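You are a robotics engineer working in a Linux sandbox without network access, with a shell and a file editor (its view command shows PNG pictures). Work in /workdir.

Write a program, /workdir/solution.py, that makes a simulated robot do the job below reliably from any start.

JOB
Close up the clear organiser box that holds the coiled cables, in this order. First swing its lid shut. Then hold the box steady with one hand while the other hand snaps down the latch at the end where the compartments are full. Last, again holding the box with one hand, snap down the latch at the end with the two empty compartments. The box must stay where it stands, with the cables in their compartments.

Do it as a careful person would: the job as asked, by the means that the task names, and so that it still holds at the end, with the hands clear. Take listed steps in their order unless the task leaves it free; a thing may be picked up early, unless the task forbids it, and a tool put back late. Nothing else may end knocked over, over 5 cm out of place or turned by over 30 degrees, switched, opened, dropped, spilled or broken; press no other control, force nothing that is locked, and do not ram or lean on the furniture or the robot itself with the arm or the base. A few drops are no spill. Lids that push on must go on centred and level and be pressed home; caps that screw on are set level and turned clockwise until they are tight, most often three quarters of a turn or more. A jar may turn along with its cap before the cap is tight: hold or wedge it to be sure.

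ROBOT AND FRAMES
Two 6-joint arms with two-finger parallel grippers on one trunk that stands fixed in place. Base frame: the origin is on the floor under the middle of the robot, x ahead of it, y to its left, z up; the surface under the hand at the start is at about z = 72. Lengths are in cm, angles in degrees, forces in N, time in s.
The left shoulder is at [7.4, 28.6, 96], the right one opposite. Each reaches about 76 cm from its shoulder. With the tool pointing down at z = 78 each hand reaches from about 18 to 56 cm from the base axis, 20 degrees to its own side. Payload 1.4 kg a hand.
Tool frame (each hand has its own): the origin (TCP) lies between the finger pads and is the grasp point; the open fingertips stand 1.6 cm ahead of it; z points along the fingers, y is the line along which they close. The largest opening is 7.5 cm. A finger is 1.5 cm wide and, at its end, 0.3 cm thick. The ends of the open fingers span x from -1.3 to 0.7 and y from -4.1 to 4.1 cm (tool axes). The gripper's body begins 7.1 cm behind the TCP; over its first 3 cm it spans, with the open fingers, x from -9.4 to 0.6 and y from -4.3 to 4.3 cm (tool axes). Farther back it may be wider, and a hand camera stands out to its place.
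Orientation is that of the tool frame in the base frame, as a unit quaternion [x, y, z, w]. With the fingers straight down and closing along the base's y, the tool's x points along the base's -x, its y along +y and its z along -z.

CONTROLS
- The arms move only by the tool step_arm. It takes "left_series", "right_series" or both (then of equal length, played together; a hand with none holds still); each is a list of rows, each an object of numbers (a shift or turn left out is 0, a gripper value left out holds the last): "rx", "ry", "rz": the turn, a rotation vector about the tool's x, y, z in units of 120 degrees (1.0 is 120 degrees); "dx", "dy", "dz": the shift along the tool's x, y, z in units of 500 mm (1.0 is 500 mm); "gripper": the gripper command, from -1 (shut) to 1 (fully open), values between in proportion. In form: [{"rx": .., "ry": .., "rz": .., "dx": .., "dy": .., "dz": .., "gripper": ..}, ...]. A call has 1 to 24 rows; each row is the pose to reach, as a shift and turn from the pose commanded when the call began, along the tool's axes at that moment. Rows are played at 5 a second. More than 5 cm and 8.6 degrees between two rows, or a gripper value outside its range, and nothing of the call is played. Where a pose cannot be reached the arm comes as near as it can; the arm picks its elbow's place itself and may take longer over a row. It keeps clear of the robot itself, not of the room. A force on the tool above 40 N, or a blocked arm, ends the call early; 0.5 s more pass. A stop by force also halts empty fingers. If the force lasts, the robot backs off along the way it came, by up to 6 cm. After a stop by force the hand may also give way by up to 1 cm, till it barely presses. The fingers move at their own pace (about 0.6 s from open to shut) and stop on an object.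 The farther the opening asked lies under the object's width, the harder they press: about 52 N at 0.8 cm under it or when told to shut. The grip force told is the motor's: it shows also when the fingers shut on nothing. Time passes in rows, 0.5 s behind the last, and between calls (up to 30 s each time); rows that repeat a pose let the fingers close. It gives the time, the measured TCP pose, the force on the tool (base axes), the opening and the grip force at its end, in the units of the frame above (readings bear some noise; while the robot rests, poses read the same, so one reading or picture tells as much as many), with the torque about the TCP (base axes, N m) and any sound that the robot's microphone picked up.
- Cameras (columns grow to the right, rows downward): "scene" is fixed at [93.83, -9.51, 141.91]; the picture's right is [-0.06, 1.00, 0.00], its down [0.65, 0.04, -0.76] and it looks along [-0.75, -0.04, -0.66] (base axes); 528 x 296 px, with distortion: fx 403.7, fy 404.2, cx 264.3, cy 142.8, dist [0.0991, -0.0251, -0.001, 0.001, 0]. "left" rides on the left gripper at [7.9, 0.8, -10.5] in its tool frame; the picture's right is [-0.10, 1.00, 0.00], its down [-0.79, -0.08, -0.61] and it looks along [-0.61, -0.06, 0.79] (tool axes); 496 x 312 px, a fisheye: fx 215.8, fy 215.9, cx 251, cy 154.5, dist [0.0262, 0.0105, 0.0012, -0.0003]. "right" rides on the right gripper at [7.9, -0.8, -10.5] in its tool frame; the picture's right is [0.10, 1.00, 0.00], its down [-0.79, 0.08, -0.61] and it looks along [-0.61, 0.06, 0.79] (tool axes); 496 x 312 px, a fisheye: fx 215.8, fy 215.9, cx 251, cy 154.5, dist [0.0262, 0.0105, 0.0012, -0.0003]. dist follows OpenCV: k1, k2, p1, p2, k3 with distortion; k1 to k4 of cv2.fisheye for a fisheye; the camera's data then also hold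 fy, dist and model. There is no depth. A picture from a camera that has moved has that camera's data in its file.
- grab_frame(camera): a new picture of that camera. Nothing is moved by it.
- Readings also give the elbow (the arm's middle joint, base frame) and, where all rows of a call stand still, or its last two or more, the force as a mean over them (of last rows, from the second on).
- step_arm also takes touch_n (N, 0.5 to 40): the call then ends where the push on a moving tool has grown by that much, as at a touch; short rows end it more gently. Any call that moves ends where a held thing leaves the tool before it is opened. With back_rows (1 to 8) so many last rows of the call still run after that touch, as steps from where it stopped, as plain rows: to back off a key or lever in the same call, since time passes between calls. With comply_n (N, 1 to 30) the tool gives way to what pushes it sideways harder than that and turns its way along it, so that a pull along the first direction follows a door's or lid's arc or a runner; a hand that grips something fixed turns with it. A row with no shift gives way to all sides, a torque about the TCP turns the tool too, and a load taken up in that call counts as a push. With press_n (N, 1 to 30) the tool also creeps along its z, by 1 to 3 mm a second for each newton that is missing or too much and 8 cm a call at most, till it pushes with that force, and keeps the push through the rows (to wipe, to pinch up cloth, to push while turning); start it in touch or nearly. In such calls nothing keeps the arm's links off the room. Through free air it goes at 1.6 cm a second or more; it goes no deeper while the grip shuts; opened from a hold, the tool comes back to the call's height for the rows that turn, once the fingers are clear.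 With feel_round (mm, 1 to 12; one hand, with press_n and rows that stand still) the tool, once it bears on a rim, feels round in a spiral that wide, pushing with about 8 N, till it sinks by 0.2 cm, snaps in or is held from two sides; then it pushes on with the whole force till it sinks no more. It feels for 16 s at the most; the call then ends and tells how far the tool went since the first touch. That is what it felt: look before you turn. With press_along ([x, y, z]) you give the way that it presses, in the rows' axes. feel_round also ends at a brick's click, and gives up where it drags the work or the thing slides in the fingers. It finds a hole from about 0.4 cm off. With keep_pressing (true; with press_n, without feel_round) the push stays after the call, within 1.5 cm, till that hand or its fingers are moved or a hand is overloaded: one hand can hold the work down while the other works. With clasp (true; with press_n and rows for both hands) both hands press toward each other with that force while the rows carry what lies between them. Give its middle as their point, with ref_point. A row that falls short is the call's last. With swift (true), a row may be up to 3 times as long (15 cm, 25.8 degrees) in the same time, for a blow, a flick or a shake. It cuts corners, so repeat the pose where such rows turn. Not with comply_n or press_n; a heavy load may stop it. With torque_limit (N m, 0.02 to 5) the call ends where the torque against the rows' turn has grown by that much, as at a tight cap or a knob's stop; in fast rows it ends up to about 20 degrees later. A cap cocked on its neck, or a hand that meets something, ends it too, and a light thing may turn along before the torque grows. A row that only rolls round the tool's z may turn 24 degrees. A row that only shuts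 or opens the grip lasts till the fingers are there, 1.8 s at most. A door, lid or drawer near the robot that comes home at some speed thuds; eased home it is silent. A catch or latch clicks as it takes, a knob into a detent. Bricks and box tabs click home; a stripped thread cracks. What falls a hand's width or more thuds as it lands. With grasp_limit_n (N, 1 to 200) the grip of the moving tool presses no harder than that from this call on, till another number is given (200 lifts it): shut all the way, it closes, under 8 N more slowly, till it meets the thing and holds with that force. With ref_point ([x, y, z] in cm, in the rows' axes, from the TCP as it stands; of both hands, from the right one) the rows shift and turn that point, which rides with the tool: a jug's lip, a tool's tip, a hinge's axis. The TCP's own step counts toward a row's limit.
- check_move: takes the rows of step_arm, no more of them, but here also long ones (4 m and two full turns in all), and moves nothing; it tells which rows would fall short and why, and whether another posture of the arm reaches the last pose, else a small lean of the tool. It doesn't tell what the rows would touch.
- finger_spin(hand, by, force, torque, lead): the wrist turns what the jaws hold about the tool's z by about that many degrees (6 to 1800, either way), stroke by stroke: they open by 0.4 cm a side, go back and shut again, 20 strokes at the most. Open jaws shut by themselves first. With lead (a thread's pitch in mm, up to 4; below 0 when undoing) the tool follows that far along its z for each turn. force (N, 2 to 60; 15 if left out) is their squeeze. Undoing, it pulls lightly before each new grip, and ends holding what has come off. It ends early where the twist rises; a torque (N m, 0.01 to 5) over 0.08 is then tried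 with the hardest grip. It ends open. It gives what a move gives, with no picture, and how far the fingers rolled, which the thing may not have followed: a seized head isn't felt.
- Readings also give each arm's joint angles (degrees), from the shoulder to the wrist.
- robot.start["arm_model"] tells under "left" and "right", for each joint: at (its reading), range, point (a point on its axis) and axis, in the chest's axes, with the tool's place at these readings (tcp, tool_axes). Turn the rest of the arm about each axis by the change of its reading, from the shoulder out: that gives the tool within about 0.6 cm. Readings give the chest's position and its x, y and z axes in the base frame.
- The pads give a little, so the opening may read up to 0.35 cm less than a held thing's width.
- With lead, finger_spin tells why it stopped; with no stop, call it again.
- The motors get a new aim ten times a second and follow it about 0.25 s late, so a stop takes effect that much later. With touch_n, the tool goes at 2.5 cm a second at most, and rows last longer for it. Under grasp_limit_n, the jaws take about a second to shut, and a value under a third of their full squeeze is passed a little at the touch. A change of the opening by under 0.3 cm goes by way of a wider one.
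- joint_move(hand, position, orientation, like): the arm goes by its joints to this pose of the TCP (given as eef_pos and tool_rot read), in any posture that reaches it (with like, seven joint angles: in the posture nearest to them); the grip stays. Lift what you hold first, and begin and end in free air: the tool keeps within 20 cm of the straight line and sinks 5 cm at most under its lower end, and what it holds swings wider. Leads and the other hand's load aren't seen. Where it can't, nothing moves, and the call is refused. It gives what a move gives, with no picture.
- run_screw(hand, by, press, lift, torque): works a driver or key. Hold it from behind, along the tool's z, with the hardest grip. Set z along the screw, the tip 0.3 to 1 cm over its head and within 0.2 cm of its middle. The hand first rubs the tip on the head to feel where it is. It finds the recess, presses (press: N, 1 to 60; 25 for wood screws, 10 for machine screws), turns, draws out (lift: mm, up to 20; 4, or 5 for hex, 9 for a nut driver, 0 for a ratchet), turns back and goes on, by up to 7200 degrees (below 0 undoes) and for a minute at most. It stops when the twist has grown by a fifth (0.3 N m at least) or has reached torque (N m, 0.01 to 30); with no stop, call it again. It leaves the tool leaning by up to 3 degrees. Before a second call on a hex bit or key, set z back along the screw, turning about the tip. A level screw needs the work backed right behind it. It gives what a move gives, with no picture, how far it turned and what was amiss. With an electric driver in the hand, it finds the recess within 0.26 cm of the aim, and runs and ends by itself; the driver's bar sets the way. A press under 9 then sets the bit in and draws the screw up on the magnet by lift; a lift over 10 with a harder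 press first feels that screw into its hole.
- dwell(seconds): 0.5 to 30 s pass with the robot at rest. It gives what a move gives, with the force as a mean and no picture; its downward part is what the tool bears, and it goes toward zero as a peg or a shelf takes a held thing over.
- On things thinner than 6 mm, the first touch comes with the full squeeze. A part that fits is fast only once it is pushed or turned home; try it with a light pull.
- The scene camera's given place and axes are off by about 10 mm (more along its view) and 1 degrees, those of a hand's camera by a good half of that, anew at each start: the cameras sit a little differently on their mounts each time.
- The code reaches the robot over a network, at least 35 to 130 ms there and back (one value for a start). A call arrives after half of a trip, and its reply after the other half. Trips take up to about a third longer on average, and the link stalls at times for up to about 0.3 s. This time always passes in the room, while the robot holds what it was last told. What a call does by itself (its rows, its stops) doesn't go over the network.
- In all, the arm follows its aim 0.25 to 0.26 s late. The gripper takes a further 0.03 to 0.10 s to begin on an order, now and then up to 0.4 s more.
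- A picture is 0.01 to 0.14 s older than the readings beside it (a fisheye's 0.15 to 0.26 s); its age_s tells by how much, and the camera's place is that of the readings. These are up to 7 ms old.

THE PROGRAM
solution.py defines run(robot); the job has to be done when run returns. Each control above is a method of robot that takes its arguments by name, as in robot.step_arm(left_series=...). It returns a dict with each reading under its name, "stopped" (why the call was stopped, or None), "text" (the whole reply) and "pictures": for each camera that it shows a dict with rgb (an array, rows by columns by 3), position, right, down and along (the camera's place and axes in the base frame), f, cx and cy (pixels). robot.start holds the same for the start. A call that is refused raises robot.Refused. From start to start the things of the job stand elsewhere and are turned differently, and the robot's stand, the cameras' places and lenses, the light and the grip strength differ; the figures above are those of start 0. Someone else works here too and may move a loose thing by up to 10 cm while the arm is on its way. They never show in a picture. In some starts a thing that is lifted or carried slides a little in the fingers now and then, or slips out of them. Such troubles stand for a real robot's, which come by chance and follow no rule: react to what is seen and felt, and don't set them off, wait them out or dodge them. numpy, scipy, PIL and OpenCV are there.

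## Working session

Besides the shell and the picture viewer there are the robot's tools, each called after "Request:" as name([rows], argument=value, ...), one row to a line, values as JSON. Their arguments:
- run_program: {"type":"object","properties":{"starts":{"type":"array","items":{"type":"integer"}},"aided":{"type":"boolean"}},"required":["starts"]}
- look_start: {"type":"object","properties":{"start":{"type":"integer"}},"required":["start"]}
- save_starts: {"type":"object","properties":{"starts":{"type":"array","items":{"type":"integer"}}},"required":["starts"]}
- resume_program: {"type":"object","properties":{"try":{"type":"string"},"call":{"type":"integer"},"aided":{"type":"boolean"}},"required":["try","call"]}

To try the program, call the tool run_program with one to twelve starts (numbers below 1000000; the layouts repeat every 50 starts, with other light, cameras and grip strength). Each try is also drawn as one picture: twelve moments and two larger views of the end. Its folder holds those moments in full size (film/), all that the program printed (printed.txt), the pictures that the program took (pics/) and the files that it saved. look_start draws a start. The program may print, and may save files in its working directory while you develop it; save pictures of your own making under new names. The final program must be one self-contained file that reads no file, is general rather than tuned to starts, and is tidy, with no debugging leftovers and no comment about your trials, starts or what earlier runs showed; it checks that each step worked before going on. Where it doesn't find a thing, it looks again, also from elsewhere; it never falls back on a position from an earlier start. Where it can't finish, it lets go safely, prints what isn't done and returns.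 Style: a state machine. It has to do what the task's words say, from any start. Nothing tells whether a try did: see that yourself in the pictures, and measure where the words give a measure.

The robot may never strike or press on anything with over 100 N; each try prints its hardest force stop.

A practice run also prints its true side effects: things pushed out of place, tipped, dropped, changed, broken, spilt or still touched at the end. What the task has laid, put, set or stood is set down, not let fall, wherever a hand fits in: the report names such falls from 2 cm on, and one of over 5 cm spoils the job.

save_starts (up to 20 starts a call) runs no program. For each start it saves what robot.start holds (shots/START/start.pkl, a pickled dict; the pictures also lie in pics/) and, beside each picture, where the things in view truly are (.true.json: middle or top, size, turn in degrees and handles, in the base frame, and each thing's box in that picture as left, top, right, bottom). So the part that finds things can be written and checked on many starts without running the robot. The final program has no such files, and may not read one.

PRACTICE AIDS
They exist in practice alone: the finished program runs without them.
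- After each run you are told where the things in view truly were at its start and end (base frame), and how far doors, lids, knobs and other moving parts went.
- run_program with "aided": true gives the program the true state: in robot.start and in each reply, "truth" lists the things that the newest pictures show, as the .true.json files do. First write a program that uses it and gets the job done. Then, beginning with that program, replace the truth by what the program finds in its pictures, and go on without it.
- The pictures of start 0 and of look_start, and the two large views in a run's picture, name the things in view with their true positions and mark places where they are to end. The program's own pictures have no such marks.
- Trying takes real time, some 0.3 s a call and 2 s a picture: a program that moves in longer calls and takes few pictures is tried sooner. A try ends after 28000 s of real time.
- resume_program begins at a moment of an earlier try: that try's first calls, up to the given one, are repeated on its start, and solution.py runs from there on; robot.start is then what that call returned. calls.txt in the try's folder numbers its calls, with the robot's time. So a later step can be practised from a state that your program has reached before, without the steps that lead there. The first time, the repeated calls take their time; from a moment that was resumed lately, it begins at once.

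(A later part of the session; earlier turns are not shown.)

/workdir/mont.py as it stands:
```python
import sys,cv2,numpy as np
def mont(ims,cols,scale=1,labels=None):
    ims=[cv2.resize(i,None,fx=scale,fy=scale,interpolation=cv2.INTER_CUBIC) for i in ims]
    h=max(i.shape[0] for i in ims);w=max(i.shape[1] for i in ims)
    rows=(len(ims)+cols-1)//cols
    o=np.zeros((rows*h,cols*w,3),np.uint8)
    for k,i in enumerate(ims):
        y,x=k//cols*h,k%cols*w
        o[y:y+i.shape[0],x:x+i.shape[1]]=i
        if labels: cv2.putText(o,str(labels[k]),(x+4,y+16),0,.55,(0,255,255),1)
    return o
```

```bash
cd /workdir; ls; wc -l src/*; cat src/a_base.py src/c_cam.py
```

```text
cam.py
devlib.py
ex1.py
ex2.py
ex3.py
ex4.py
ex5.py
ex6.py
ex7.py
fr.py
k0.py
kin.py
lay.py
mont.py
o1
o2
pics
plan_test.py
runs
shots
show.py
solution.py
src
start0
stiff.py
t.py
t1.py
t10.py
t2.py
t3.py
t4.py
t5.py
t6.py
t7.py
t8.py
t9.py
v
vlib.py
zoom.py
   83 src/a_base.py
  170 src/b_arm.py
   30 src/c_cam.py
  235 src/d_see.py
   83 src/e_plan.py
   25 src/x_block.py
   84 src/x_collect.py
   32 src/x_dev.py
  742 total
import cv2
import numpy as np
from scipy.ndimage import maximum_filter
from scipy.spatial.distance import cdist
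from scipy.spatial.transform import Rotation

SIDES = {"left": 1.0, "right": -1.0}
UP = np.array([0.0, 0.0, 1.0])
BENCH_Z = 72.0

# The box in its own frame (cm): origin on the bench under its middle, x from the latches
# to the hinge, y to the left, z up.
HALF, FOOT, CORNER, DIVIDER = (6.5, 10.15), (6.4, 10.1), 0.7, 3.4
FLOOR, RIM, LID_TOP = 0.05, 2.75, 3.25
HINGE = np.array([6.6, 0.0, 2.7])
LID_STATES = (0.0, 86.0, 188.0)
LATCH_PIVOT = np.array([-6.6, 5.55, 3.07])
FLAP_LENGTH, FLAP_WIDTH, WINDOW = 1.95, 1.9, (0.5, -0.85, -1.4)

# The hand in its tool frame (cm): the shut fingertips, and balls (x, y, z, radius) round it.
TIP = np.array([0.1, 0.0, 1.6])
HAND_BALLS = np.array([
    [-1.5, 0, -2.5, 2.0], [-3.3, 0, -5.2, 3.4], [-1.5, 3, -8.5, 2.5], [-1.5, -3, -8.5, 2.5],
    [-7, 3, -8.5, 2.5], [-7, -3, -8.5, 2.5], [-4.4, 0, -12.5, 3.8], [-4.4, 0, -17, 4.0],
    [8.3, 0, -11, 2.2], [3, 0, -13, 1.5]])
FINGER_EDGES = np.array([[0, 0.28, -1], [0, -0.28, -1], [-1, 0.1, -1], [-1, -0.1, -1]])

# The joints: spring rate (N m per radian) and the lag that friction leaves (radians).
STIFFNESS = np.array([80.0, 80.0, 80.0, 40.0, 10.0, 10.0])
FRICTION_LAG = np.radians([0.25, 0.65, 0.55, 0.45, 0.35, 0.3])


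class Setback(Exception):
    """A step did not go as planned; the job looks again and repeats it."""


# ---------------------------------------------------------------------------- geometry

def turn(vector):
    """Rotation matrices for rotation vectors in radians, of any leading shape."""
    vector = np.asarray(vector, float)
    matrices = Rotation.from_rotvec(vector.reshape(-1, 3)).as_matrix()
    return matrices.reshape(vector.shape + (3,))


def about(axis, degrees):
    return turn(np.radians(degrees)[..., None] * np.eye(3)["xyz".index(axis)])


def rotation_vector(matrix):
    vectors = Rotation.from_matrix(matrix.reshape(-1, 3, 3)).as_rotvec()
    return vectors.reshape(matrix.shape[:-1])


def frame(rotation=np.eye(3), position=np.zeros(3)):
    shape = np.broadcast_shapes(np.shape(rotation)[:-2], np.shape(position)[:-1])
    result = np.zeros(shape + (4, 4))
    result[..., :3, :3], result[..., :3, 3], result[..., 3, 3] = rotation, position, 1.0
    return result


def apply(pose, points):
    """Carries points (n, 3) or one point through poses (..., 4, 4)."""
    points = np.asarray(points, float)
    if points.ndim == 1:
        return pose[..., :3, :3] @ points + pose[..., :3, 3]
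    return points @ np.swapaxes(pose[..., :3, :3], -1, -2) + pose[..., None, :3, 3]


def heading(pose):
    return np.degrees(np.arctan2(pose[..., 1, 0], pose[..., 0, 0]))


def grid(*axes):
    return [values.ravel() for values in np.meshgrid(*map(np.asarray, axes), indexing="ij")]


def tool_rotation(bearing, tilt, roll):
    """Fingers down, then leant outward along the bearing, then rolled about themselves."""
    return about("z", bearing) @ about("y", 180.0 - np.asarray(tilt)) @ about("z", roll)

HOLD_FORCE = 15.0
APPROACH = 6.0

# ---------------------------------------------------------------------------- pictures

def camera_pose(picture):
    axes = np.transpose([picture["right"], picture["down"], picture["along"]])
    return frame(Rotation.from_matrix(axes).as_matrix(), picture["position"])


def series(coefficients, value):
    """1 + c0 v + c1 v^2 + ..."""
    total = 0.0
    for coefficient in coefficients[::-1]:
        total = (total + float(coefficient)) * value
    return 1.0 + total


def project(picture, points):
    """Pixels of points given in the camera's axes."""
    x, y, z = np.moveaxis(points, -1, 0)
    k = picture["dist"]
    if picture["model"] == "fisheye":
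        radius = np.hypot(x, y) + 1e-9
        angle = np.arctan2(radius, z)
        scale = angle * series(k, angle * angle) / radius
    else:
        z = np.maximum(z, 1.0)
        scale = series(k[:2], np.minimum((x * x + y * y) / (z * z), 1.0)) / z
    fx, fy, cx, cy = (float(picture[name]) for name in ("f", "fy", "cx", "cy"))
    return np.stack([fx * x * scale + cx, fy * y * scale + cy], -1)
```

```bash
cd /workdir; cat src/d_see.py
```

```text
class Edges:
    """Samples along straight edges. Each edge is (start, end, ways into the faces it bounds)."""

    def __init__(self, edges, spacing, weight=1.0):
        points, tangents, fins = [], [], []
        for start, end, *ways in edges:
            along = np.subtract(end, start, dtype=float)
            count = max(1, round(np.linalg.norm(along) / spacing))
            points += [start + along * (i + 0.5) / count for i in range(count)]
            tangents += [along / np.linalg.norm(along)] * count
            fins += [[*ways, np.zeros(3)][:2]] * count
        self.weight, self.points, tangents = weight * spacing, np.array(points), np.array(tangents)
        self.pairs = np.float32([*self.points, *(self.points + 0.1 * tangents)])
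        self.normals = np.cross(fins, tangents[:, None]).reshape(-1, 3)
        self.levels = (self.normals * np.repeat(self.points, 2, axis=0)).sum(-1)


def ring(half, z, wall, plate):
    """The edges of a level rectangle that bounds walls (1 above it, -1 below) and a plate."""
    x, y = half
    edges = []
    for side in (-1, 1):
        edges.append(([side * x, CORNER - y, z], [side * x, y - CORNER, z],
                      wall * UP, [-side * plate, 0, 0]))
        edges.append(([CORNER - x, side * y, z], [x - CORNER, side * y, z],
                      wall * UP, [0, -side * plate, 0]))
    return edges


def body_edges():
    x, y = FOOT
    edges = ring(FOOT, FLOOR, 1, 1) + ring(HALF, RIM, -1, 0)
    for z, way in ((FLOOR, UP), (RIM, -UP)):
        edges += [([-x, v, z], [x, v, z], way) for v in (-DIVIDER, DIVIDER)]
        edges += [([0, -y, z], [0, y, z], way)]
    return edges


def lid_edges():
    return ring(HALF, LID_TOP, -1, 1) + ring(HALF, RIM, 1, 0)


def flap_edges():
    """A latch's flap with its window, hanging straight down from its pivot."""
    edges = []
    for half, top, bottom, way in ((FLAP_WIDTH / 2, -0.2, -FLAP_LENGTH, 1), (*WINDOW, -1)):
        edges += [([0, v, top], [0, v, bottom], [0, -v * way, 0]) for v in (-half, half)]
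        edges += [([0, -half, bottom], [0, half, bottom], way * UP)]
    return edges + [([0, -half, top], [0, half, top], UP)]


def finger_edges(opening):
    """The outline of the fingers as the hand's own camera sees it, in the tool frame."""
    edges = []
    for side in (-1, 1):
        def corner(x, y, z):
            return [x, side * (y + opening / 2), z]
        tip, kink = corner(0.55, 0.25, 1.6), corner(0.55, 0.75, -1.2)
        edges += [(corner(0.55, 0, 1.6), tip, -UP), (tip, kink, [0, -side, 0]),
                  (kink, corner(0.55, 2.18, -4.5), [0, -side, 0]),
                  (corner(-0.95, 0, 1.05), corner(-3.6, 0, -3.0), [1, 0, 0])]
    return edges


BODY, LID, FLAP = Edges(body_edges(), 1.0), Edges(lid_edges(), 1.0), Edges(flap_edges(), 0.2, 2.0)
ROUGH_BODY, ROUGH_LID = Edges(body_edges(), 3.3), Edges(lid_edges(), 3.3)


def lid_frame(angle):
    rotation = about("y", angle)
    return frame(rotation, HINGE - rotation @ HINGE)


def flap_frame(end, angle):
    return frame(about("y", angle), LATCH_PIVOT * [1, end, 1])


class View:
    """One picture, prepared for matching edges that are greyer on their inner side."""

    def __init__(self, picture, camera=None, free=None):
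        self.picture = picture
        self.camera = camera_pose(picture) if camera is None else camera
        red, green, blue = np.log(np.float32(picture["rgb"]) + 6).transpose(2, 0, 1)
        self.greyness, self.brightness = green + blue - 2 * red, green
        self.free = np.ones(green.shape, bool) if free is None else free
        self.slopes = {}

    def sample(self, image, points):
        """An image's values at points (n, m, 3) given in the camera's axes; 0 outside it."""
        pixels = np.float32(project(self.picture, points))
        return cv2.remap(np.float32(image), pixels, None, cv2.INTER_LINEAR)

    def slope(self, blur, light):
        """Gradients of greyness plus a share of brightness, cut off softly at length 1."""
        if (blur, light) not in self.slopes:
            free = np.float32(self.free)
            smooth, weight = (cv2.GaussianBlur(image, (0, 0), blur) for image in
                              ((self.greyness + light * self.brightness) * free, free))
            slope = np.dstack(np.gradient(smooth / (weight + 1e-6))[::-1]) * np.hypot(blur, 1.0)
            slope /= np.hypot(np.linalg.norm(slope, axis=-1, keepdims=True), G0 * (1 + abs(light)))
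            self.slopes[blur, light] = np.float32(np.dstack([slope, free]) * free[..., None])
        return self.slopes[blur, light]

    def support(self, edges, poses, blur, light):
        """For poses (n, 4, 4) in the camera's axes: the edge length borne out, and that in view.

        Each clear face makes the picture paler, so an edge counts once for each face that
        begins at it, with the sign of the side on which that face appears.
        """
        pairs = project(self.picture, np.float32(apply(poses, edges.pairs)))
        pixels, ahead = np.split(pairs, 2, axis=1)
        slope = cv2.remap(self.slope(blur, light), pixels.copy(), None, cv2.INTER_LINEAR)
        dx, dy = np.moveaxis(ahead - pixels, -1, 0)
        across = (slope[..., 0] * dy - slope[..., 1] * dx) / (np.hypot(dx, dy) + 1e-6)
        eye = -np.einsum("nij,ni->nj", poses[:, :3, :3], poses[:, :3, 3])
        faces = np.sign(edges.levels - eye @ edges.normals.T)
        layers = (faces[:, 0::2] + faces[:, 1::2]) * edges.weight
        return np.sum([layers * across * np.abs(across) ** POW, np.abs(layers) * slope[..., 2]], -1)


def optimise(score, spread, stages, caution):
    """Differential evolution of offsets round zero. A stage is (size, rounds, *score's settings)."""
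    random = np.random.default_rng(0)
    members = random.normal(size=(stages[0][0], len(spread)))
    for size, rounds, *settings in stages:
        def merit(offsets):
            return score(offsets * spread, *settings)[0] - caution * (offsets ** 2).sum(-1)

        members, merits = members[:size], merit(members[:size])
        for _ in range(rounds):
            leaders = members[random.choice(np.argsort(-merits)[:size // GREED], size)]
            trials = members + random.uniform(0.3, 0.9, (size, 1)) * (
                leaders - members + random.permutation(members) - random.permutation(members))
            gains = merit(trials) - merits
            members[gains > 0], merits = trials[gains > 0], merits + np.maximum(gains, 0)
        members = members[np.argsort(-merits)]
    found, in_view = score(members[:1] * spread, *settings)[:, 0]
    return members[0] * spread, found, in_view
GREED=8;G0=.03;CAUTION=.5;POW=1

def nudged(pose, centre, offsets):
    """The pose turned about a centre and shifted by each row of offsets (degrees, cm)."""
    rotation = turn(np.radians(offsets[..., :3]))
    return frame(rotation, centre - rotation @ centre + offsets[..., 3:6]) @ pose


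def find_mount(pictures, nominal, opening):
    """The hand camera's pose in the tool frame, from where the open fingers appear."""
    fingers, views = Edges(finger_edges(opening), 0.2), [View(picture) for picture in pictures]

    def score(offsets, blur):
        tools = np.linalg.inv(nominal) @ nudged(np.eye(4), np.zeros(3), offsets)
        return sum(view.support(fingers, tools, blur, -3.0) for view in views)

    stages = [(400, 2, 4.0), (100, 10, 2.0), (60, 30, 1.0)]
    offsets, _, _ = optimise(score, np.repeat([0.5, 0.45], 3), stages, 0.1 * len(views))
    return np.linalg.inv(nudged(np.eye(4), np.zeros(3), offsets)) @ nominal


def clear_of_fingers(picture, mount):
    """The pixels of a hand camera that show neither its shut fingers nor the lens's rim."""
    half = np.array([[0.55, 0.45, 1.9], [0.55, 0.95, -1.2], [0.55, 2.4, -4.5], [0.55, 2.7, -6.0],
                     [0.55, 4.6, -6.0], [0.55, 4.6, -9.0], [2.0, 3.0, -11.0]])
    outline = project(picture, apply(np.linalg.inv(mount), [*half, *half[::-1] * [1, -1, 1]]))
    mask = np.zeros(picture["rgb"].shape[:2], np.uint8)
    cv2.circle(mask, (round(picture["cx"]), round(picture["cy"])), 238, 1, -1)
    cv2.fillPoly(mask, [np.int32(outline.round())], 0)
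    return mask > 0


class Sighting:
    """The box fitted to one view, starting from a guess of its pose in the base frame."""

    WIDE = [(4000, 0, 8.0, 0.0), (600, 6, 8.0, 0.0), (400, 10, 4.0, 0.3)]
    FINE = [(300, 20, 2.0, 0.5), (100, 35, 1.0, 0.5)]

    def __init__(self, view, guess, centre, degrees, distance, lid, flaps):
        self.view, self.flaps = view, flaps
        to_camera = np.linalg.inv(view.camera)

        def score(offsets, blur, light):
            poses = to_camera @ nudged(guess, centre, offsets)
            return self.support(poses, lid + offsets[:, 6], blur, light)

        spread = np.array([degrees] * 3 + [distance] * 3 + [3.0 if lid > 20 else 0.2])
        stages = self.WIDE + self.FINE if distance > 0.5 else self.FINE
        offsets, self.found, in_view = optimise(score, spread, stages, CAUTION)
        self.pose, self.lid = nudged(guess, centre, offsets), lid + offsets[6]
        self.quality = self.found / max(in_view, 150.0)

    def support(self, poses, lid, blur, light):
        lids = poses @ lid_frame(lid)
        if blur > 2:
            parts = [(ROUGH_BODY, poses), (ROUGH_LID, lids)]
        else:
            parts = [(BODY, poses), (LID, lids)]
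            parts += [(FLAP, lids @ flap_frame(*flap)) for flap in self.flaps.items()]
        return sum(self.view.support(*part, blur, light) for part in parts)

    def flap_angle(self, end):
        angles = np.arange(0.0, 111.0, 2.0)
        lid = np.linalg.inv(self.view.camera) @ self.pose @ lid_frame(self.lid)
        return angles[self.view.support(FLAP, lid @ flap_frame(end, angles), 1.0, 0.5)[0].argmax()]

    def clutter(self, end):
        """How much fine pattern the two compartments at one end show."""
        image = self.view.brightness
        pattern = np.abs(cv2.GaussianBlur(image, (0, 0), 0.8) - cv2.GaussianBlur(image, (0, 0), 2.0))
        x, y = grid(np.r_[-4.9:-1.4:0.5, 1.4:4.9:0.5], np.r_[5:8.6:0.5] * end)
        points = apply(np.linalg.inv(self.view.camera) @ self.pose, np.c_[x, y, np.ones_like(x)])
        free = self.view.sample(self.view.free, points[None])
        return np.array([(self.view.sample(pattern, points[None]) * free).sum(), free.sum()])


def search_bench(views):
    """Tries the box all over the bench, its lid shut, upright or flat. Gives sightings of it."""
    axes = np.arange(27.0, 82.0, 1.5), np.arange(-33.0, 34.0, 1.5), np.arange(-75.0, 76.0, 7.5)
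    x, y, turned = grid(*axes)
    boxes = frame(about("z", turned), np.c_[x, y, np.full_like(x, BENCH_Z)])
    scores = []
    for view in views:
        batches = np.array_split(np.linalg.inv(view.camera) @ boxes, 40)
        body, *lids = (
            np.concatenate([view.support(edges, poses @ part, 3.0, 0.0)[0] for poses in batches])
            for edges, part in [(ROUGH_BODY, np.eye(4)), *((ROUGH_LID, lid_frame(a)) for a in LID_STATES)])
        scores.append(np.maximum(0, body + np.max(lids, 0)).reshape([len(axis) for axis in axes]))
    votes = sum(maximum_filter(score, (5, 5, 3)) ** 3 for score in scores).ravel()
    best = (votes + 0.01 * sum(scores).ravel() ** 3).argmax()
    near = (np.hypot(x - x[best], y - y[best]) < 5) & (np.abs(turned - turned[best]) < 10)
    guesses = [boxes[np.where(near, score.ravel(), -1).argmax()] for score in scores]
    options = [[Sighting(view, guess, guess[:3, 3], 2.0, 0.8, lid, {})
                for view, guess in zip(views, guesses)] for lid in LID_STATES]
    return max(options, key=lambda sightings: sum(max(0, s.found) ** 2 for s in sightings))
```

```bash
cd /workdir; cat src/b_arm.py src/e_plan.py
```

```text
# -------------------------------------------------------------------------------- arms

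class Arm:
    """One arm: its kinematics, its latest readings and the moves of its fingertip."""

    JOINTS = [0, 1, 3, 4, 5, 6]

    def __init__(self, robot, side):
        self.robot, self.side, self.sign = robot, side, SIDES[side]
        start = robot.start
        model = start["arm_model"][side]
        chest = frame(np.transpose(start["chest axes"]), start["chest position"])
        self.zero = np.radians(model["at"])[self.JOINTS]
        self.limits = np.radians(model["range"])[self.JOINTS].T
        self.points = apply(chest, model["point"])[self.JOINTS]
        axes = np.array(model["axis"])[self.JOINTS] @ chest[:3, :3].T
        self.axes = axes / np.linalg.norm(axes, axis=1, keepdims=True)
        self.twists = np.zeros((6, 4, 4))
        self.twists[:, :3, :3] = np.cross(np.eye(3), self.axes[:, None])
        self.twists[:, :3, 3] = np.cross(self.points, self.axes)
        self.twists_squared = self.twists @ self.twists
        tool_axes = Rotation.from_matrix(np.transpose(model["tool_axes"])).as_matrix()
        self.zero_pose = chest @ frame(tool_axes, model["tcp"])
        self.read(start)
        self.aim = self.joints
        self.rotation = self.pose[:3, :3]
        camera = camera_pose(start["pictures"][side])
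        self.mount = np.linalg.inv(self.pose) @ camera
        self.partner, self.clicks = None, 0

    def chain(self, joints):
        """The tool pose, and each joint's point and axis, for joint angles (..., 6)."""
        angles = (joints - self.zero)[..., None, None]
        links = np.eye(4) + np.sin(angles) * self.twists + (1 - np.cos(angles)) * self.twists_squared
        for i in range(1, 6):
            links[..., i, :, :] = links[..., i - 1, :, :] @ links[..., i, :, :]
        points = (links[..., :3, :3] @ self.points[..., None])[..., 0] + links[..., :3, 3]
        axes = (links[..., :3, :3] @ self.axes[..., None])[..., 0]
        return links[..., 5, :, :] @ self.zero_pose, points, axes

    def solve(self, rotation, tip, seed):
        """Joint angles that put the fingertip there, and whether they do."""
        goal = frame(rotation, tip)
        joints = np.broadcast_to(seed, goal.shape[:-2] + (6,))
        for _ in range(40):
            pose, points, axes = self.chain(joints)
            here = apply(pose, TIP)
            twist = np.cross(pose[..., :3, :3], goal[..., :3, :3], axis=-2).sum(-1) / 2
            error = np.concatenate([goal[..., :3, 3] - here, 20 * twist], -1)
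            miss = np.linalg.norm(error, axis=-1)
            if miss.max() < 0.005:
                break
            effect = np.concatenate([np.cross(axes, here[..., None, :] - points), 20 * axes], -1)
            normal = effect @ np.swapaxes(effect, -1, -2) + np.eye(6)
            step = np.linalg.solve(normal, effect @ error[..., None])[..., 0]
            step *= 0.4 / np.maximum(0.4, np.abs(step).max(-1, keepdims=True))
            joints = np.clip(joints + step, *self.limits)
        return joints, miss < 0.05

    def seed(self, tip):
        """An elbow-up posture that points at the given place."""
        swing = (self.bearing(tip) - self.bearing(self.points[3])) * self.axes[0, 2]
        return np.r_[self.zero[0] + np.radians(swing), np.radians([30, 70, 60, 90, 0])]

    def bearing(self, point):
        return np.degrees(np.arctan2(*(point - self.points[0])[1::-1]))

    def balls(self, joints):
        """Centres and radii of balls that enclose the hand and the forearm."""
        pose, points, _ = self.chain(joints)
        elbow, wrist = points[..., 2:3, :], points[..., 3:4, :]
        forearm = wrist + (elbow - wrist) * np.linspace(0, 1, 5)[:, None]
        centres = np.concatenate([apply(pose, HAND_BALLS[:, :3]), points[..., 4:5, :], forearm], -2)
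        return centres, np.r_[HAND_BALLS[:, 3], np.full(6, 4.8)]

    def deflection(self, joints, force):
        """How far the joints must be told beyond their place for the tip to exert that force."""
        pose, points, axes = self.chain(joints)
        levers = np.cross(axes, apply(pose, TIP)[..., None, :] - points) / 100
        return levers @ force / STIFFNESS

    def read(self, reply):
        side = self.side
        rotation = Rotation.from_quat(reply[f"{side}_tool_rot"]).as_matrix()
        self.pose = frame(rotation, reply[f"{side}_eef_pos"])
        self.tip = apply(self.pose, TIP)
        self.force = np.array(reply[f"{side}_wrist_force"])
        self.opening = reply[f"{side}_gripper_width"]
        angles = np.radians(reply[f"{side}_joint angles"])[self.JOINTS]
        self.joints, _ = self.solve(rotation, self.tip, angles)

    def command(self, control, **arguments):
        """Runs a control and reads both arms. A move that falls short is a setback."""
        reply = getattr(self.robot, control)(**arguments)
        self.read(reply)
        self.partner.read(reply)
        self.clicks += reply["text"].count("click")
        if reply["stopped"]:
            self.aim, self.partner.aim = self.joints, self.partner.joints
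            raise Setback(f"the {self.side} arm was stopped: {reply['stopped']}")
        if "out of reach" in reply["text"]:
            self.aim = self.joints
            raise Setback(f"the {self.side} arm fell short of a pose")

    def rows(self, path, **grip):
        """The rows that take the arm through these joint angles."""
        steps = np.linalg.inv(self.chain(self.aim)[0]) @ self.chain(np.array(path))[0]
        turns = np.degrees(rotation_vector(steps[:, :3, :3])) / 120
        values = np.c_[turns, steps[:, :3, 3] / 50].tolist()
        self.aim = path[-1]
        names = ("rx", "ry", "rz", "dx", "dy", "dz")
        return {f"{self.side}_series": [dict(zip(names, row), **grip) for row in values]}

    def play(self, path, **grip):
        for first in range(0, len(path), 24):
            self.command("step_arm", **self.rows(path[first:first + 24], **grip))

    def set_fingers(self, value):
        self.play([self.aim] * 7, gripper=value)

    def travel(self, rotation, tip):
        """Swings through free air to a new posture."""
        joints, reachable = self.solve(rotation, tip, self.seed(tip))
        if not reachable:
            raise Setback(f"the {self.side} arm cannot reach its next posture")
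        self.command("joint_move", hand=self.side, position=(tip - rotation @ TIP).tolist(),
                     orientation=Rotation.from_matrix(rotation).as_quat().tolist(),
                     like=np.insert(np.degrees(joints), 2, 0.0).tolist())
        self.aim, self.rotation = joints, rotation

    def glide(self, tip, stride=1.5):
        """Moves the fingertip along a straight line, leading each joint by its friction lag."""
        count = int(np.ceil(np.linalg.norm(tip - self.tip) / stride + 1e-6))
        line = np.linspace(self.tip, tip, count + 1)[1:]
        path, reachable = self.solve(self.rotation, line, self.joints)
        if not reachable.all():
            raise Setback(f"the {self.side} arm cannot reach along its line")
        path = path + FRICTION_LAG * np.tanh((path[-1] - self.joints) / np.radians(0.2))
        self.play([*np.clip(path, *self.limits), np.clip(path[-1], *self.limits)])

    def place(self, tip, stride=1.5, tolerance=0.15):
        """Glides there and corrects what the readings show is missing. Gives the last miss."""
        extra = np.zeros(3)
        for _ in range(4):
            self.glide(tip + extra, stride)
            miss = tip - self.tip
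            if np.linalg.norm(miss) < tolerance or np.linalg.norm(miss) > 1.0:
                break
            extra += 0.4 * miss
        return miss

    def loaded(self, tip, force):
        """The joint angles to command for the fingertip to exert a force (N) at that place."""
        joints, _ = self.solve(self.rotation, tip, self.joints)
        return np.clip(joints + self.deflection(joints, force), *self.limits)

    def press(self, tip, force):
        """Changes the push at that place to the given force, a little with each call."""
        goal = self.loaded(tip, force)
        calls = int(np.abs(goal - self.aim).max() / np.radians(3.0)) + 1
        for step in np.linspace(self.aim, goal, calls + 1)[1:]:
            self.play([step, step])

    def exerted(self):
        """The fingertip's force as the joints' deflection shows it."""
        per_newton = np.transpose([self.deflection(self.joints, axis) for axis in np.eye(3)])
        return np.linalg.lstsq(per_newton / FRICTION_LAG[:, None],
                               (self.aim - self.joints) / FRICTION_LAG, rcond=None)[0]


# ---------------------------------------------------------------------------- postures

def postures(arm, box, spot, bearings, tilts, rolls):
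    """Ways to put the fingertip on a spot of the box: tool rotations, joint angles and costs."""
    tip = apply(box, spot)
    bearing, tilt, roll = grid(bearings, tilts, rolls)
    rotation = tool_rotation(bearing, tilt, arm.sign * roll)
    joints, usable = arm.solve(rotation, tip, arm.seed(tip))
    raised, can_rise = arm.solve(rotation, tip + APPROACH * UP, joints)
    slack = np.degrees(np.min([joints - arm.limits[0], arm.limits[1] - joints,
                               raised - arm.limits[0], arm.limits[1] - raised], 0))
    centres, radii = arm.balls(joints)
    lowest = (centres[:, 2:, 2] - radii[2:]).min(-1)
    usable &= can_rise & (slack.min(-1) > 4) & (lowest > BENCH_Z + min(spot[2] + 0.5, LID_TOP + 1))
    cost = (np.abs(tilt - 30) / 20 + np.abs(np.degrees(joints[:, 4]) - 90) / 60
            + np.maximum(0, 30 - slack[:, 2]) / 12)
    return rotation[usable], joints[usable], cost[usable]


def hidden_share(arm, box, rotation, tip):
    """How much of the box the hand's camera would miss with the fingertip at that spot."""
    tip = apply(box, tip)
    camera = frame(rotation, tip - rotation @ TIP) @ arm.mount
    outline = np.transpose(grid(np.linspace(FRONT, BACK, 3), np.linspace(-END, END, 5), [RIM]))
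    return 1 - arm.sees(apply(np.linalg.inv(camera) @ box, outline)).mean(-1)


def plan_hook(arms, box, lid_edge):
    """Chooses the hand, its rotation and the spot behind the lid's top edge to pull from."""
    options = []
    for arm in arms:
        for across in (0.0, 8.2 * arm.sign):
            for offset, penalty in (([4.5, across, -2.5], 0.0), ([2.5, across, -1.6], 1.5)):
                spot = lid_edge + offset
                bearings = arm.bearing(apply(box, spot)) + np.array([-15, 0, 15])
                rotations, joints, cost = postures(
                    arm, box, spot, bearings, np.arange(15, 61, 5), [0, 30, 45, 60, 75])
                centres, radii = arm.balls(joints)
                from_hinge = (centres - apply(box, HINGE)) @ box[:3, :3]
                room = (np.hypot(from_hinge[..., 0], from_hinge[..., 2]) - radii)[:, 2:].min(-1)
                cost = (cost + penalty + 0.06 * abs(across) + np.maximum(0, 15 - room) / 2
                        + 5 * hidden_share(arm, box, rotations, spot + APPROACH * UP))
                options += [(c, arm, r, spot) for c, r in zip(cost, rotations)]
    if not options:
        raise Setback("the back of the lid is out of reach")
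    return min(options, key=lambda option: option[0])[1:]


def plan_latch(snapper, holder, box, end):
    """Chooses both hands' rotations and the holder's spot so that the hands keep apart."""
    spot = LATCH_PIVOT * [1, end, 1] + [-0.7, 0, -1.3]
    rotations, joints, cost = postures(
        snapper, box, spot, heading(box) + np.arange(-50, 51, 10), np.arange(20, 61, 5),
        np.arange(30, 121, 15))
    in_box = box[:3, :3].T @ rotations
    edges = FINGER_EDGES @ np.swapaxes(in_box, 1, 2)
    tip_leads = (edges[..., 0].max(-1) < 0.0) & (edges[..., 2].min(-1) > 0.35)
    flatness = np.abs(in_box[:, 0, 1]) / np.linalg.norm(in_box[:, :2, 1], axis=1)
    cost = cost + 3 * (1 - flatness) + 5 * hidden_share(snapper, box, rotations, spot + 3 * UP)
    best = [i for i in np.argsort(cost) if tip_leads[i]][:100]
    if not best:
        raise Setback("the latch is out of reach")
    rotations, cost = rotations[best], cost[best]
    centres, radii = snapper.balls(joints[best])

    options = []
    for x, y, penalty in ((1.0, 3.0, 0.0), (3.2, 1.5, 0.4), (0.0, 0.0, 0.6), (1.0, -3.0, 2.0)):
        hold = np.array([x, y * end, LID_TOP])
        bearings = holder.bearing(apply(box, hold)) - holder.sign * np.array([0, 15, 30, 45])
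        turns, resting, effort = postures(
            holder, box, hold, bearings, np.arange(15, 61, 5), [0, 35, 70])
        for rotation, posture, own_cost in zip(turns, resting, effort):
            loaded = posture + holder.deflection(posture, -HOLD_FORCE * UP)
            others = holder.balls(np.array([posture, loaded]))[0].reshape(-1, 3)
            apart = cdist(centres.reshape(-1, 3), others).reshape(len(best), len(radii), -1)
            gap = (apart - radii[:, None] - np.tile(radii, 2)).min((1, 2))
            total = cost + own_cost + penalty + np.maximum(0, 6 - gap) / 1.5
            options += [(total[i], rotations[i], rotation, hold, gap[i]) for i in np.flatnonzero(gap > 1.5)]
    if not options:
        raise Setback("the two hands do not fit at the box")
    return min(options, key=lambda option: option[0])
```

```bash
cd /workdir; cat src/x_dev.py src/x_block.py src/x_collect.py vlib.py
```

```text
import pickle
def sees(self,P):
    p=project(self.robot.start['pictures'][self.side],P);x,y=p[...,0],p[...,1]
    return (y>4)&(y<250)&(np.hypot(x-251,y-154)<235)&(y-122<np.abs(x-248)*1.5)
Arm.sees=sees
np.set_printoptions(precision=2,suppress=True,linewidth=200)
class Dev:
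    def __init__(s,robot):
        s.robot=robot;s.start=robot.start;s.truth={};s.n=0;s.upd(robot.start)
        s.L,s.R=Arm(s,'left'),Arm(s,'right');s.L.partner,s.R.partner=s.R,s.L
    def upd(s,rep):
        for t in rep.get('truth') or []: s.truth[t['name']]=t
    def __getattr__(s,control):
        real=getattr(s.robot,control)
        def f(**k):
            rep=real(**k);s.upd(rep);s.rep=rep
            if control!='grab_frame':
                ex=[l for l in rep['text'].split('\n') if not l.startswith(('left_','right_','chest','t:','right joints','left joints','stop'))]
                if ex or rep['stopped']: print('   ',control,rep['t'],rep['stopped'],ex)
            return rep
        return f
    def tb(s):
        b=s.truth['clear organiser box'];return frame(about('z',b['yaw']+90.),[*b['centre'][:2],72])
    def st(s,tag,a=None):
        b=s.tb();print(tag,[s.truth.get(k,{}).get('now') for k in('organiser box lid','left organiser box latch','right organiser box latch')],b[:2,3],heading(b).round(),*([apply(np.linalg.inv(b),a.tip),'F',a.force@b[:3,:3]] if a else []))
    def snap(s,cam,tag):
        rep=s.grab_frame(camera=cam);A=(s.L,s.R)
        pickle.dump(dict(pic=rep['pictures'][cam],truth=dict(s.truth),cam=cam,tag=tag,pose={a.side:a.pose for a in A},joints={a.side:a.joints for a in A},opening={a.side:a.opening for a in A}),open(f'snap_{s.n:03d}_{cam}_{tag}.pkl','wb'));s.n+=1
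    def park(s,a):
        a.travel(tool_rotation(-35.*a.sign,20.,0.),np.array([33,24*a.sign,100.]))
def run(robot):
    D=Dev(robot);L,R=D.L,D.R
    for a in(L,R):
        D.park(a);a.set_fingers(-1)
    D.snap('scene','s');D.st('s')
    a=L
    for tilt,roll,db,rows in((45,0,0,1),(45,0,0,2),(45,0,0,6),(35,0,-35,1),(35,0,-35,2),(20,0,0,2),(20,0,0,1)):
        box=D.tb();hold=apply(box,[1.,0,LID_TOP])
        try:
            a.travel(tool_rotation(a.bearing(hold)+db,float(tilt),float(roll)),hold+4*UP);a.place(hold+1.5*UP);a.glide(hold-.3*UP,.6)
        except Setback as e: print(e);continue
        rest=a.tip;print('CASE',tilt,roll,db,rows,np.degrees(a.joints),np.degrees(a.limits).ravel());t=D.rep['t']
        for f in np.arange(2,33,2):
            g=a.loaded(rest,-f*UP)
            try: a.play([g]*rows)
            except Setback as e:
                print('stop at',f,'pre',np.degrees(g-jprev),np.degrees(g),round(D.rep['t']-t,1));break
            jprev=a.joints
            P=a.chain(a.aim)[0]
            if f>8:print(f,np.degrees(a.aim-a.joints),'tcp',np.linalg.norm(P[:3,3]-a.pose[:3,3]).round(2),'rot',np.degrees(np.linalg.norm(rotation_vector(P[:3,:3].T@a.pose[:3,:3]))).round(1),a.force,a.tip-rest,D.tb()[:2,3],round(D.rep['t']-t,1))
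            t=D.rep['t']
        try:
            for g in np.linspace(a.aim,a.loaded(rest,0*UP),8)[1:]: a.play([g])
            a.glide(a.tip+3*UP)
        except Setback as e: print(e)

import pickle
def sees(self,P):
    p=project(self.robot.start['pictures'][self.side],P);x,y=p[...,0],p[...,1]
    return (y>4)&(y<250)&(np.hypot(x-251,y-154)<235)&(y-122<np.abs(x-248)*1.5)
Arm.sees=sees
np.set_printoptions(precision=2,suppress=True,linewidth=200)
def run(robot):
    L,R=Arm(robot,'left'),Arm(robot,'right');L.partner,R.partner=R,L
    truth={};n=[0]
    def upd(rep):
        for t in rep.get('truth') or []: truth[t['name']]=t
    upd(robot.start)
    oc=Arm.command
    def command(self,control,**kw):
        real=getattr(robot,control)
        class P:
            start=robot.start
        def f(**k):
            rep=real(**k);upd(rep)
            ex=[l for l in rep['text'].split('\n') if not l.startswith(('left_','right_','chest','t:','right joints','left joints'))]
            if ex or rep['stopped']: print('   ',control,self.side,rep['t'],rep['stopped'],ex)
            return rep
        setattr(P,control,staticmethod(f));self.robot=P
        return oc(self,control,**kw)
    Arm.command=command
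    def tb():
        b=truth['clear organiser box'];return frame(about('z',b['yaw']+90.),[*b['centre'][:2],72])
    def st(tag,a=None):
        b=tb();print(tag,[truth.get(k,{}).get('now') for k in('organiser box lid','left organiser box latch','right organiser box latch')],b[:2,3],heading(b).round(),*([apply(np.linalg.inv(b),a.tip),'F',a.force@b[:3,:3]] if a else []))
    def snap(cam,tag):
        rep=robot.grab_frame(camera=cam);upd(rep)
        pickle.dump(dict(pic=rep['pictures'][cam],truth=dict(truth),cam=cam,tag=tag,pose={a.side:a.pose for a in(L,R)},joints={a.side:a.joints for a in(L,R)},opening={a.side:a.opening for a in(L,R)}),open(f'snap_{n[0]:03d}_{cam}_{tag}.pkl','wb'));n[0]+=1
    def park(a):
        tip=np.array([33,24*a.sign,100.])
        a.travel(tool_rotation(-35.*a.sign,20.,0.),tip)
    for a in(L,R):
        if a.tip[2]<97: a.glide(np.r_[a.tip[:2],99],3)
        park(a);print('park',a.tip,np.degrees(a.joints-a.aim))
    for a in(L,R):
        a.set_fingers(1);snap(a.side,'open');a.set_fingers(-1);snap(a.side,'survey')
    snap('scene','survey');st('survey')
    box=tb()
    if truth['organiser box lid']['now']>40:
        a,rot,spot=plan_hook([L,R],box,np.array([6.5,0,15.9]))
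        a.travel(rot,apply(box,spot+APPROACH*UP+[0,0,1]));a.place(apply(box,spot+APPROACH*UP));snap(a.side,'hook');st('hook',a)
        box=tb()
        print(a.place(apply(box,spot)));st('down',a)
        a.glide(apply(box,[4,*spot[1:]]),.6);st('pulled',a)
        a.glide(a.tip+5*UP,3);snap(a.side,'pulled');park(a)
    snap('scene','shut');snap('left','shut');snap('right','shut')
    for sn,ho,end in((L,R,1),(R,L,-1)):
        box=tb()
        c,r1,r2,hold,gap=plan_latch(sn,ho,box,end)
        P=lambda u,z:apply(box,[u,5.55*end,z])
        sn.travel(r1,P(-7.45,8));sn.place(P(-7.45,7.7));snap(sn.side,'approach');box=tb()
        ho.travel(r2,apply(box,hold+APPROACH*UP))
        print(ho.place(apply(box,hold+1.5*UP)));st('over',ho)
        ho.glide(apply(box,hold-.3*UP),.6);st('on',ho)
        ho.press(apply(box,hold),-6*UP);st('6',ho)
        rest=ho.tip
        ho.press(rest,-HOLD_FORCE*UP);st('held',ho)
        box=tb()
        print(sn.place(P(-7.45,4.8)));snap(sn.side,'hover');st('hover',sn)
        c0=sn.clicks
        for u,z in((-7.5,3.2),(-7.5,2.2),(-7.45,1.2)):
            sn.glide(P(u,z),.6);st('stroke',sn)
        snap(sn.side,'down')
        line=(ho.tip-sn.tip)@box[:3,:3];ang=np.clip(np.arctan2(line[1],line[0]),-.35,.35)
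        d=box[:3,:3]@[np.cos(ang),np.sin(ang),0]
        at=P(-7.1,1.2)
        for f in np.arange(1.5,16,1.5):
            g1=sn.loaded(at,d*f);g2=ho.loaded(rest,-HOLD_FORCE*UP-d*max(0,f-3.))
            sn.command('step_arm',**sn.rows([g1,g1]),**ho.rows([g2,g2]));st(f'push{f}',sn);print('      ex',sn.exerted()@box[:3,:3],ho.exerted()@box[:3,:3],ho.tip-rest)
            if truth[sn.side+' organiser box latch']['now']<5:break
        snap(sn.side,'push')
        g1=sn.loaded(at,0*d);g2=ho.loaded(rest,-HOLD_FORCE*UP)
        sn.command('step_arm',**sn.rows(list(np.linspace(sn.aim,g1,4)[1:])),**ho.rows(list(np.linspace(ho.aim,g2,4)[1:])))
        sn.glide(P(-8.8,1.5),3);sn.glide(P(-8.8,5.5));st('back',sn);snap(sn.side,'after')
        ho.press(rest,0*UP);ho.glide(ho.tip+APPROACH*UP);st('free',ho);park(ho)
        cam=apply(np.linalg.inv(box),(sn.pose@sn.mount)[:3,3]);print('camera',cam)
        sn.glide(sn.tip+box[:3,0]*(-6.5-cam[0])+UP);snap(sn.side,'check')
        park(sn)
    snap('scene','end')
import pickle,json,sys,time,types,glob
for f in('a_base','c_cam','d_see'): exec(open(f'/workdir/src/{f}.py').read())
from mont import mont
np.set_printoptions(precision=2,suppress=True,linewidth=200)
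def truebox(s):
    T={}
    for c in ['scene','left','right']:
        for t in json.load(open(f'shots/{s}/pics/000_{c}.true.json'))['things']: T.setdefault(t['name'],t)
    return tbox(T),T['organiser box lid']['now']
def tbox(T):
    b=T['clear organiser box'];return frame(about('z',b['yaw']+90.),[*b['centre'][:2],72])@frame(position=[.24,0,0])
def draw(view,parts,scale=3,crop=True,half=None):
    im=view.picture['rgb'][:,:,::-1].astype(float);pts=np.concatenate([project(view.picture,apply(p,e.points)) for e,p in parts])
    c=np.clip((pts.min(0)+pts.max(0))/2,0,[495,311]).astype(int);h=half or 80
    im=cv2.copyMakeBorder(im,h,h,h,h,0)[c[1]:c[1]+2*h,c[0]:c[0]+2*h]
    im=(255*np.clip(im/np.percentile(im,99.5),0,1)**.9).astype(np.uint8);im=cv2.resize(im,None,fx=scale,fy=scale,interpolation=cv2.INTER_CUBIC)
    for k,(e,p) in enumerate(parts):
        for q in project(view.picture,apply(p,e.points)):
            cv2.circle(im,tuple(np.round(((q-c+h+.5)*scale-.5)*4).astype(int).tolist()),4,[(0,0,255),(0,200,0),(255,0,0),(255,0,255)][k%4],-1,cv2.LINE_AA,2)
    return im
def snaps(pat):
    for f in sorted(glob.glob(pat)):
        d=pickle.load(open(f,'rb'))
        if 'pose' in d: d['name']=f.split('/')[1][-7:]+f.split('snap')[1][:-4];yield d
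def ang(d,k):return d['truth'].get(k,{}).get('now',88.)
def mounts(run):
    M={}
    for d in snaps(run+'/snap_*open.pkl'):
        m=find_mount([d['pic']],np.linalg.inv(d['pose'][d['cam']])@camera_pose(d['pic']),7.5);M[d['cam']]=m,clear_of_fingers(d['pic'],m)
    return M
def mkview(d,M):
    if d['cam']=='scene':return View(d['pic'])
    m,free=M[d['cam']];return View(d['pic'],d['pose'][d['cam']]@m,free)
def drawS(S,scale=2,half=100):
    P=np.linalg.inv(S.view.camera)@S.pose;L=P@lid_frame(S.lid)
    return draw(S.view,[(BODY,P),(LID,L)]+[(FLAP,L@flap_frame(e,a)) for e,a in S.flaps.items()],scale,half=half)
```

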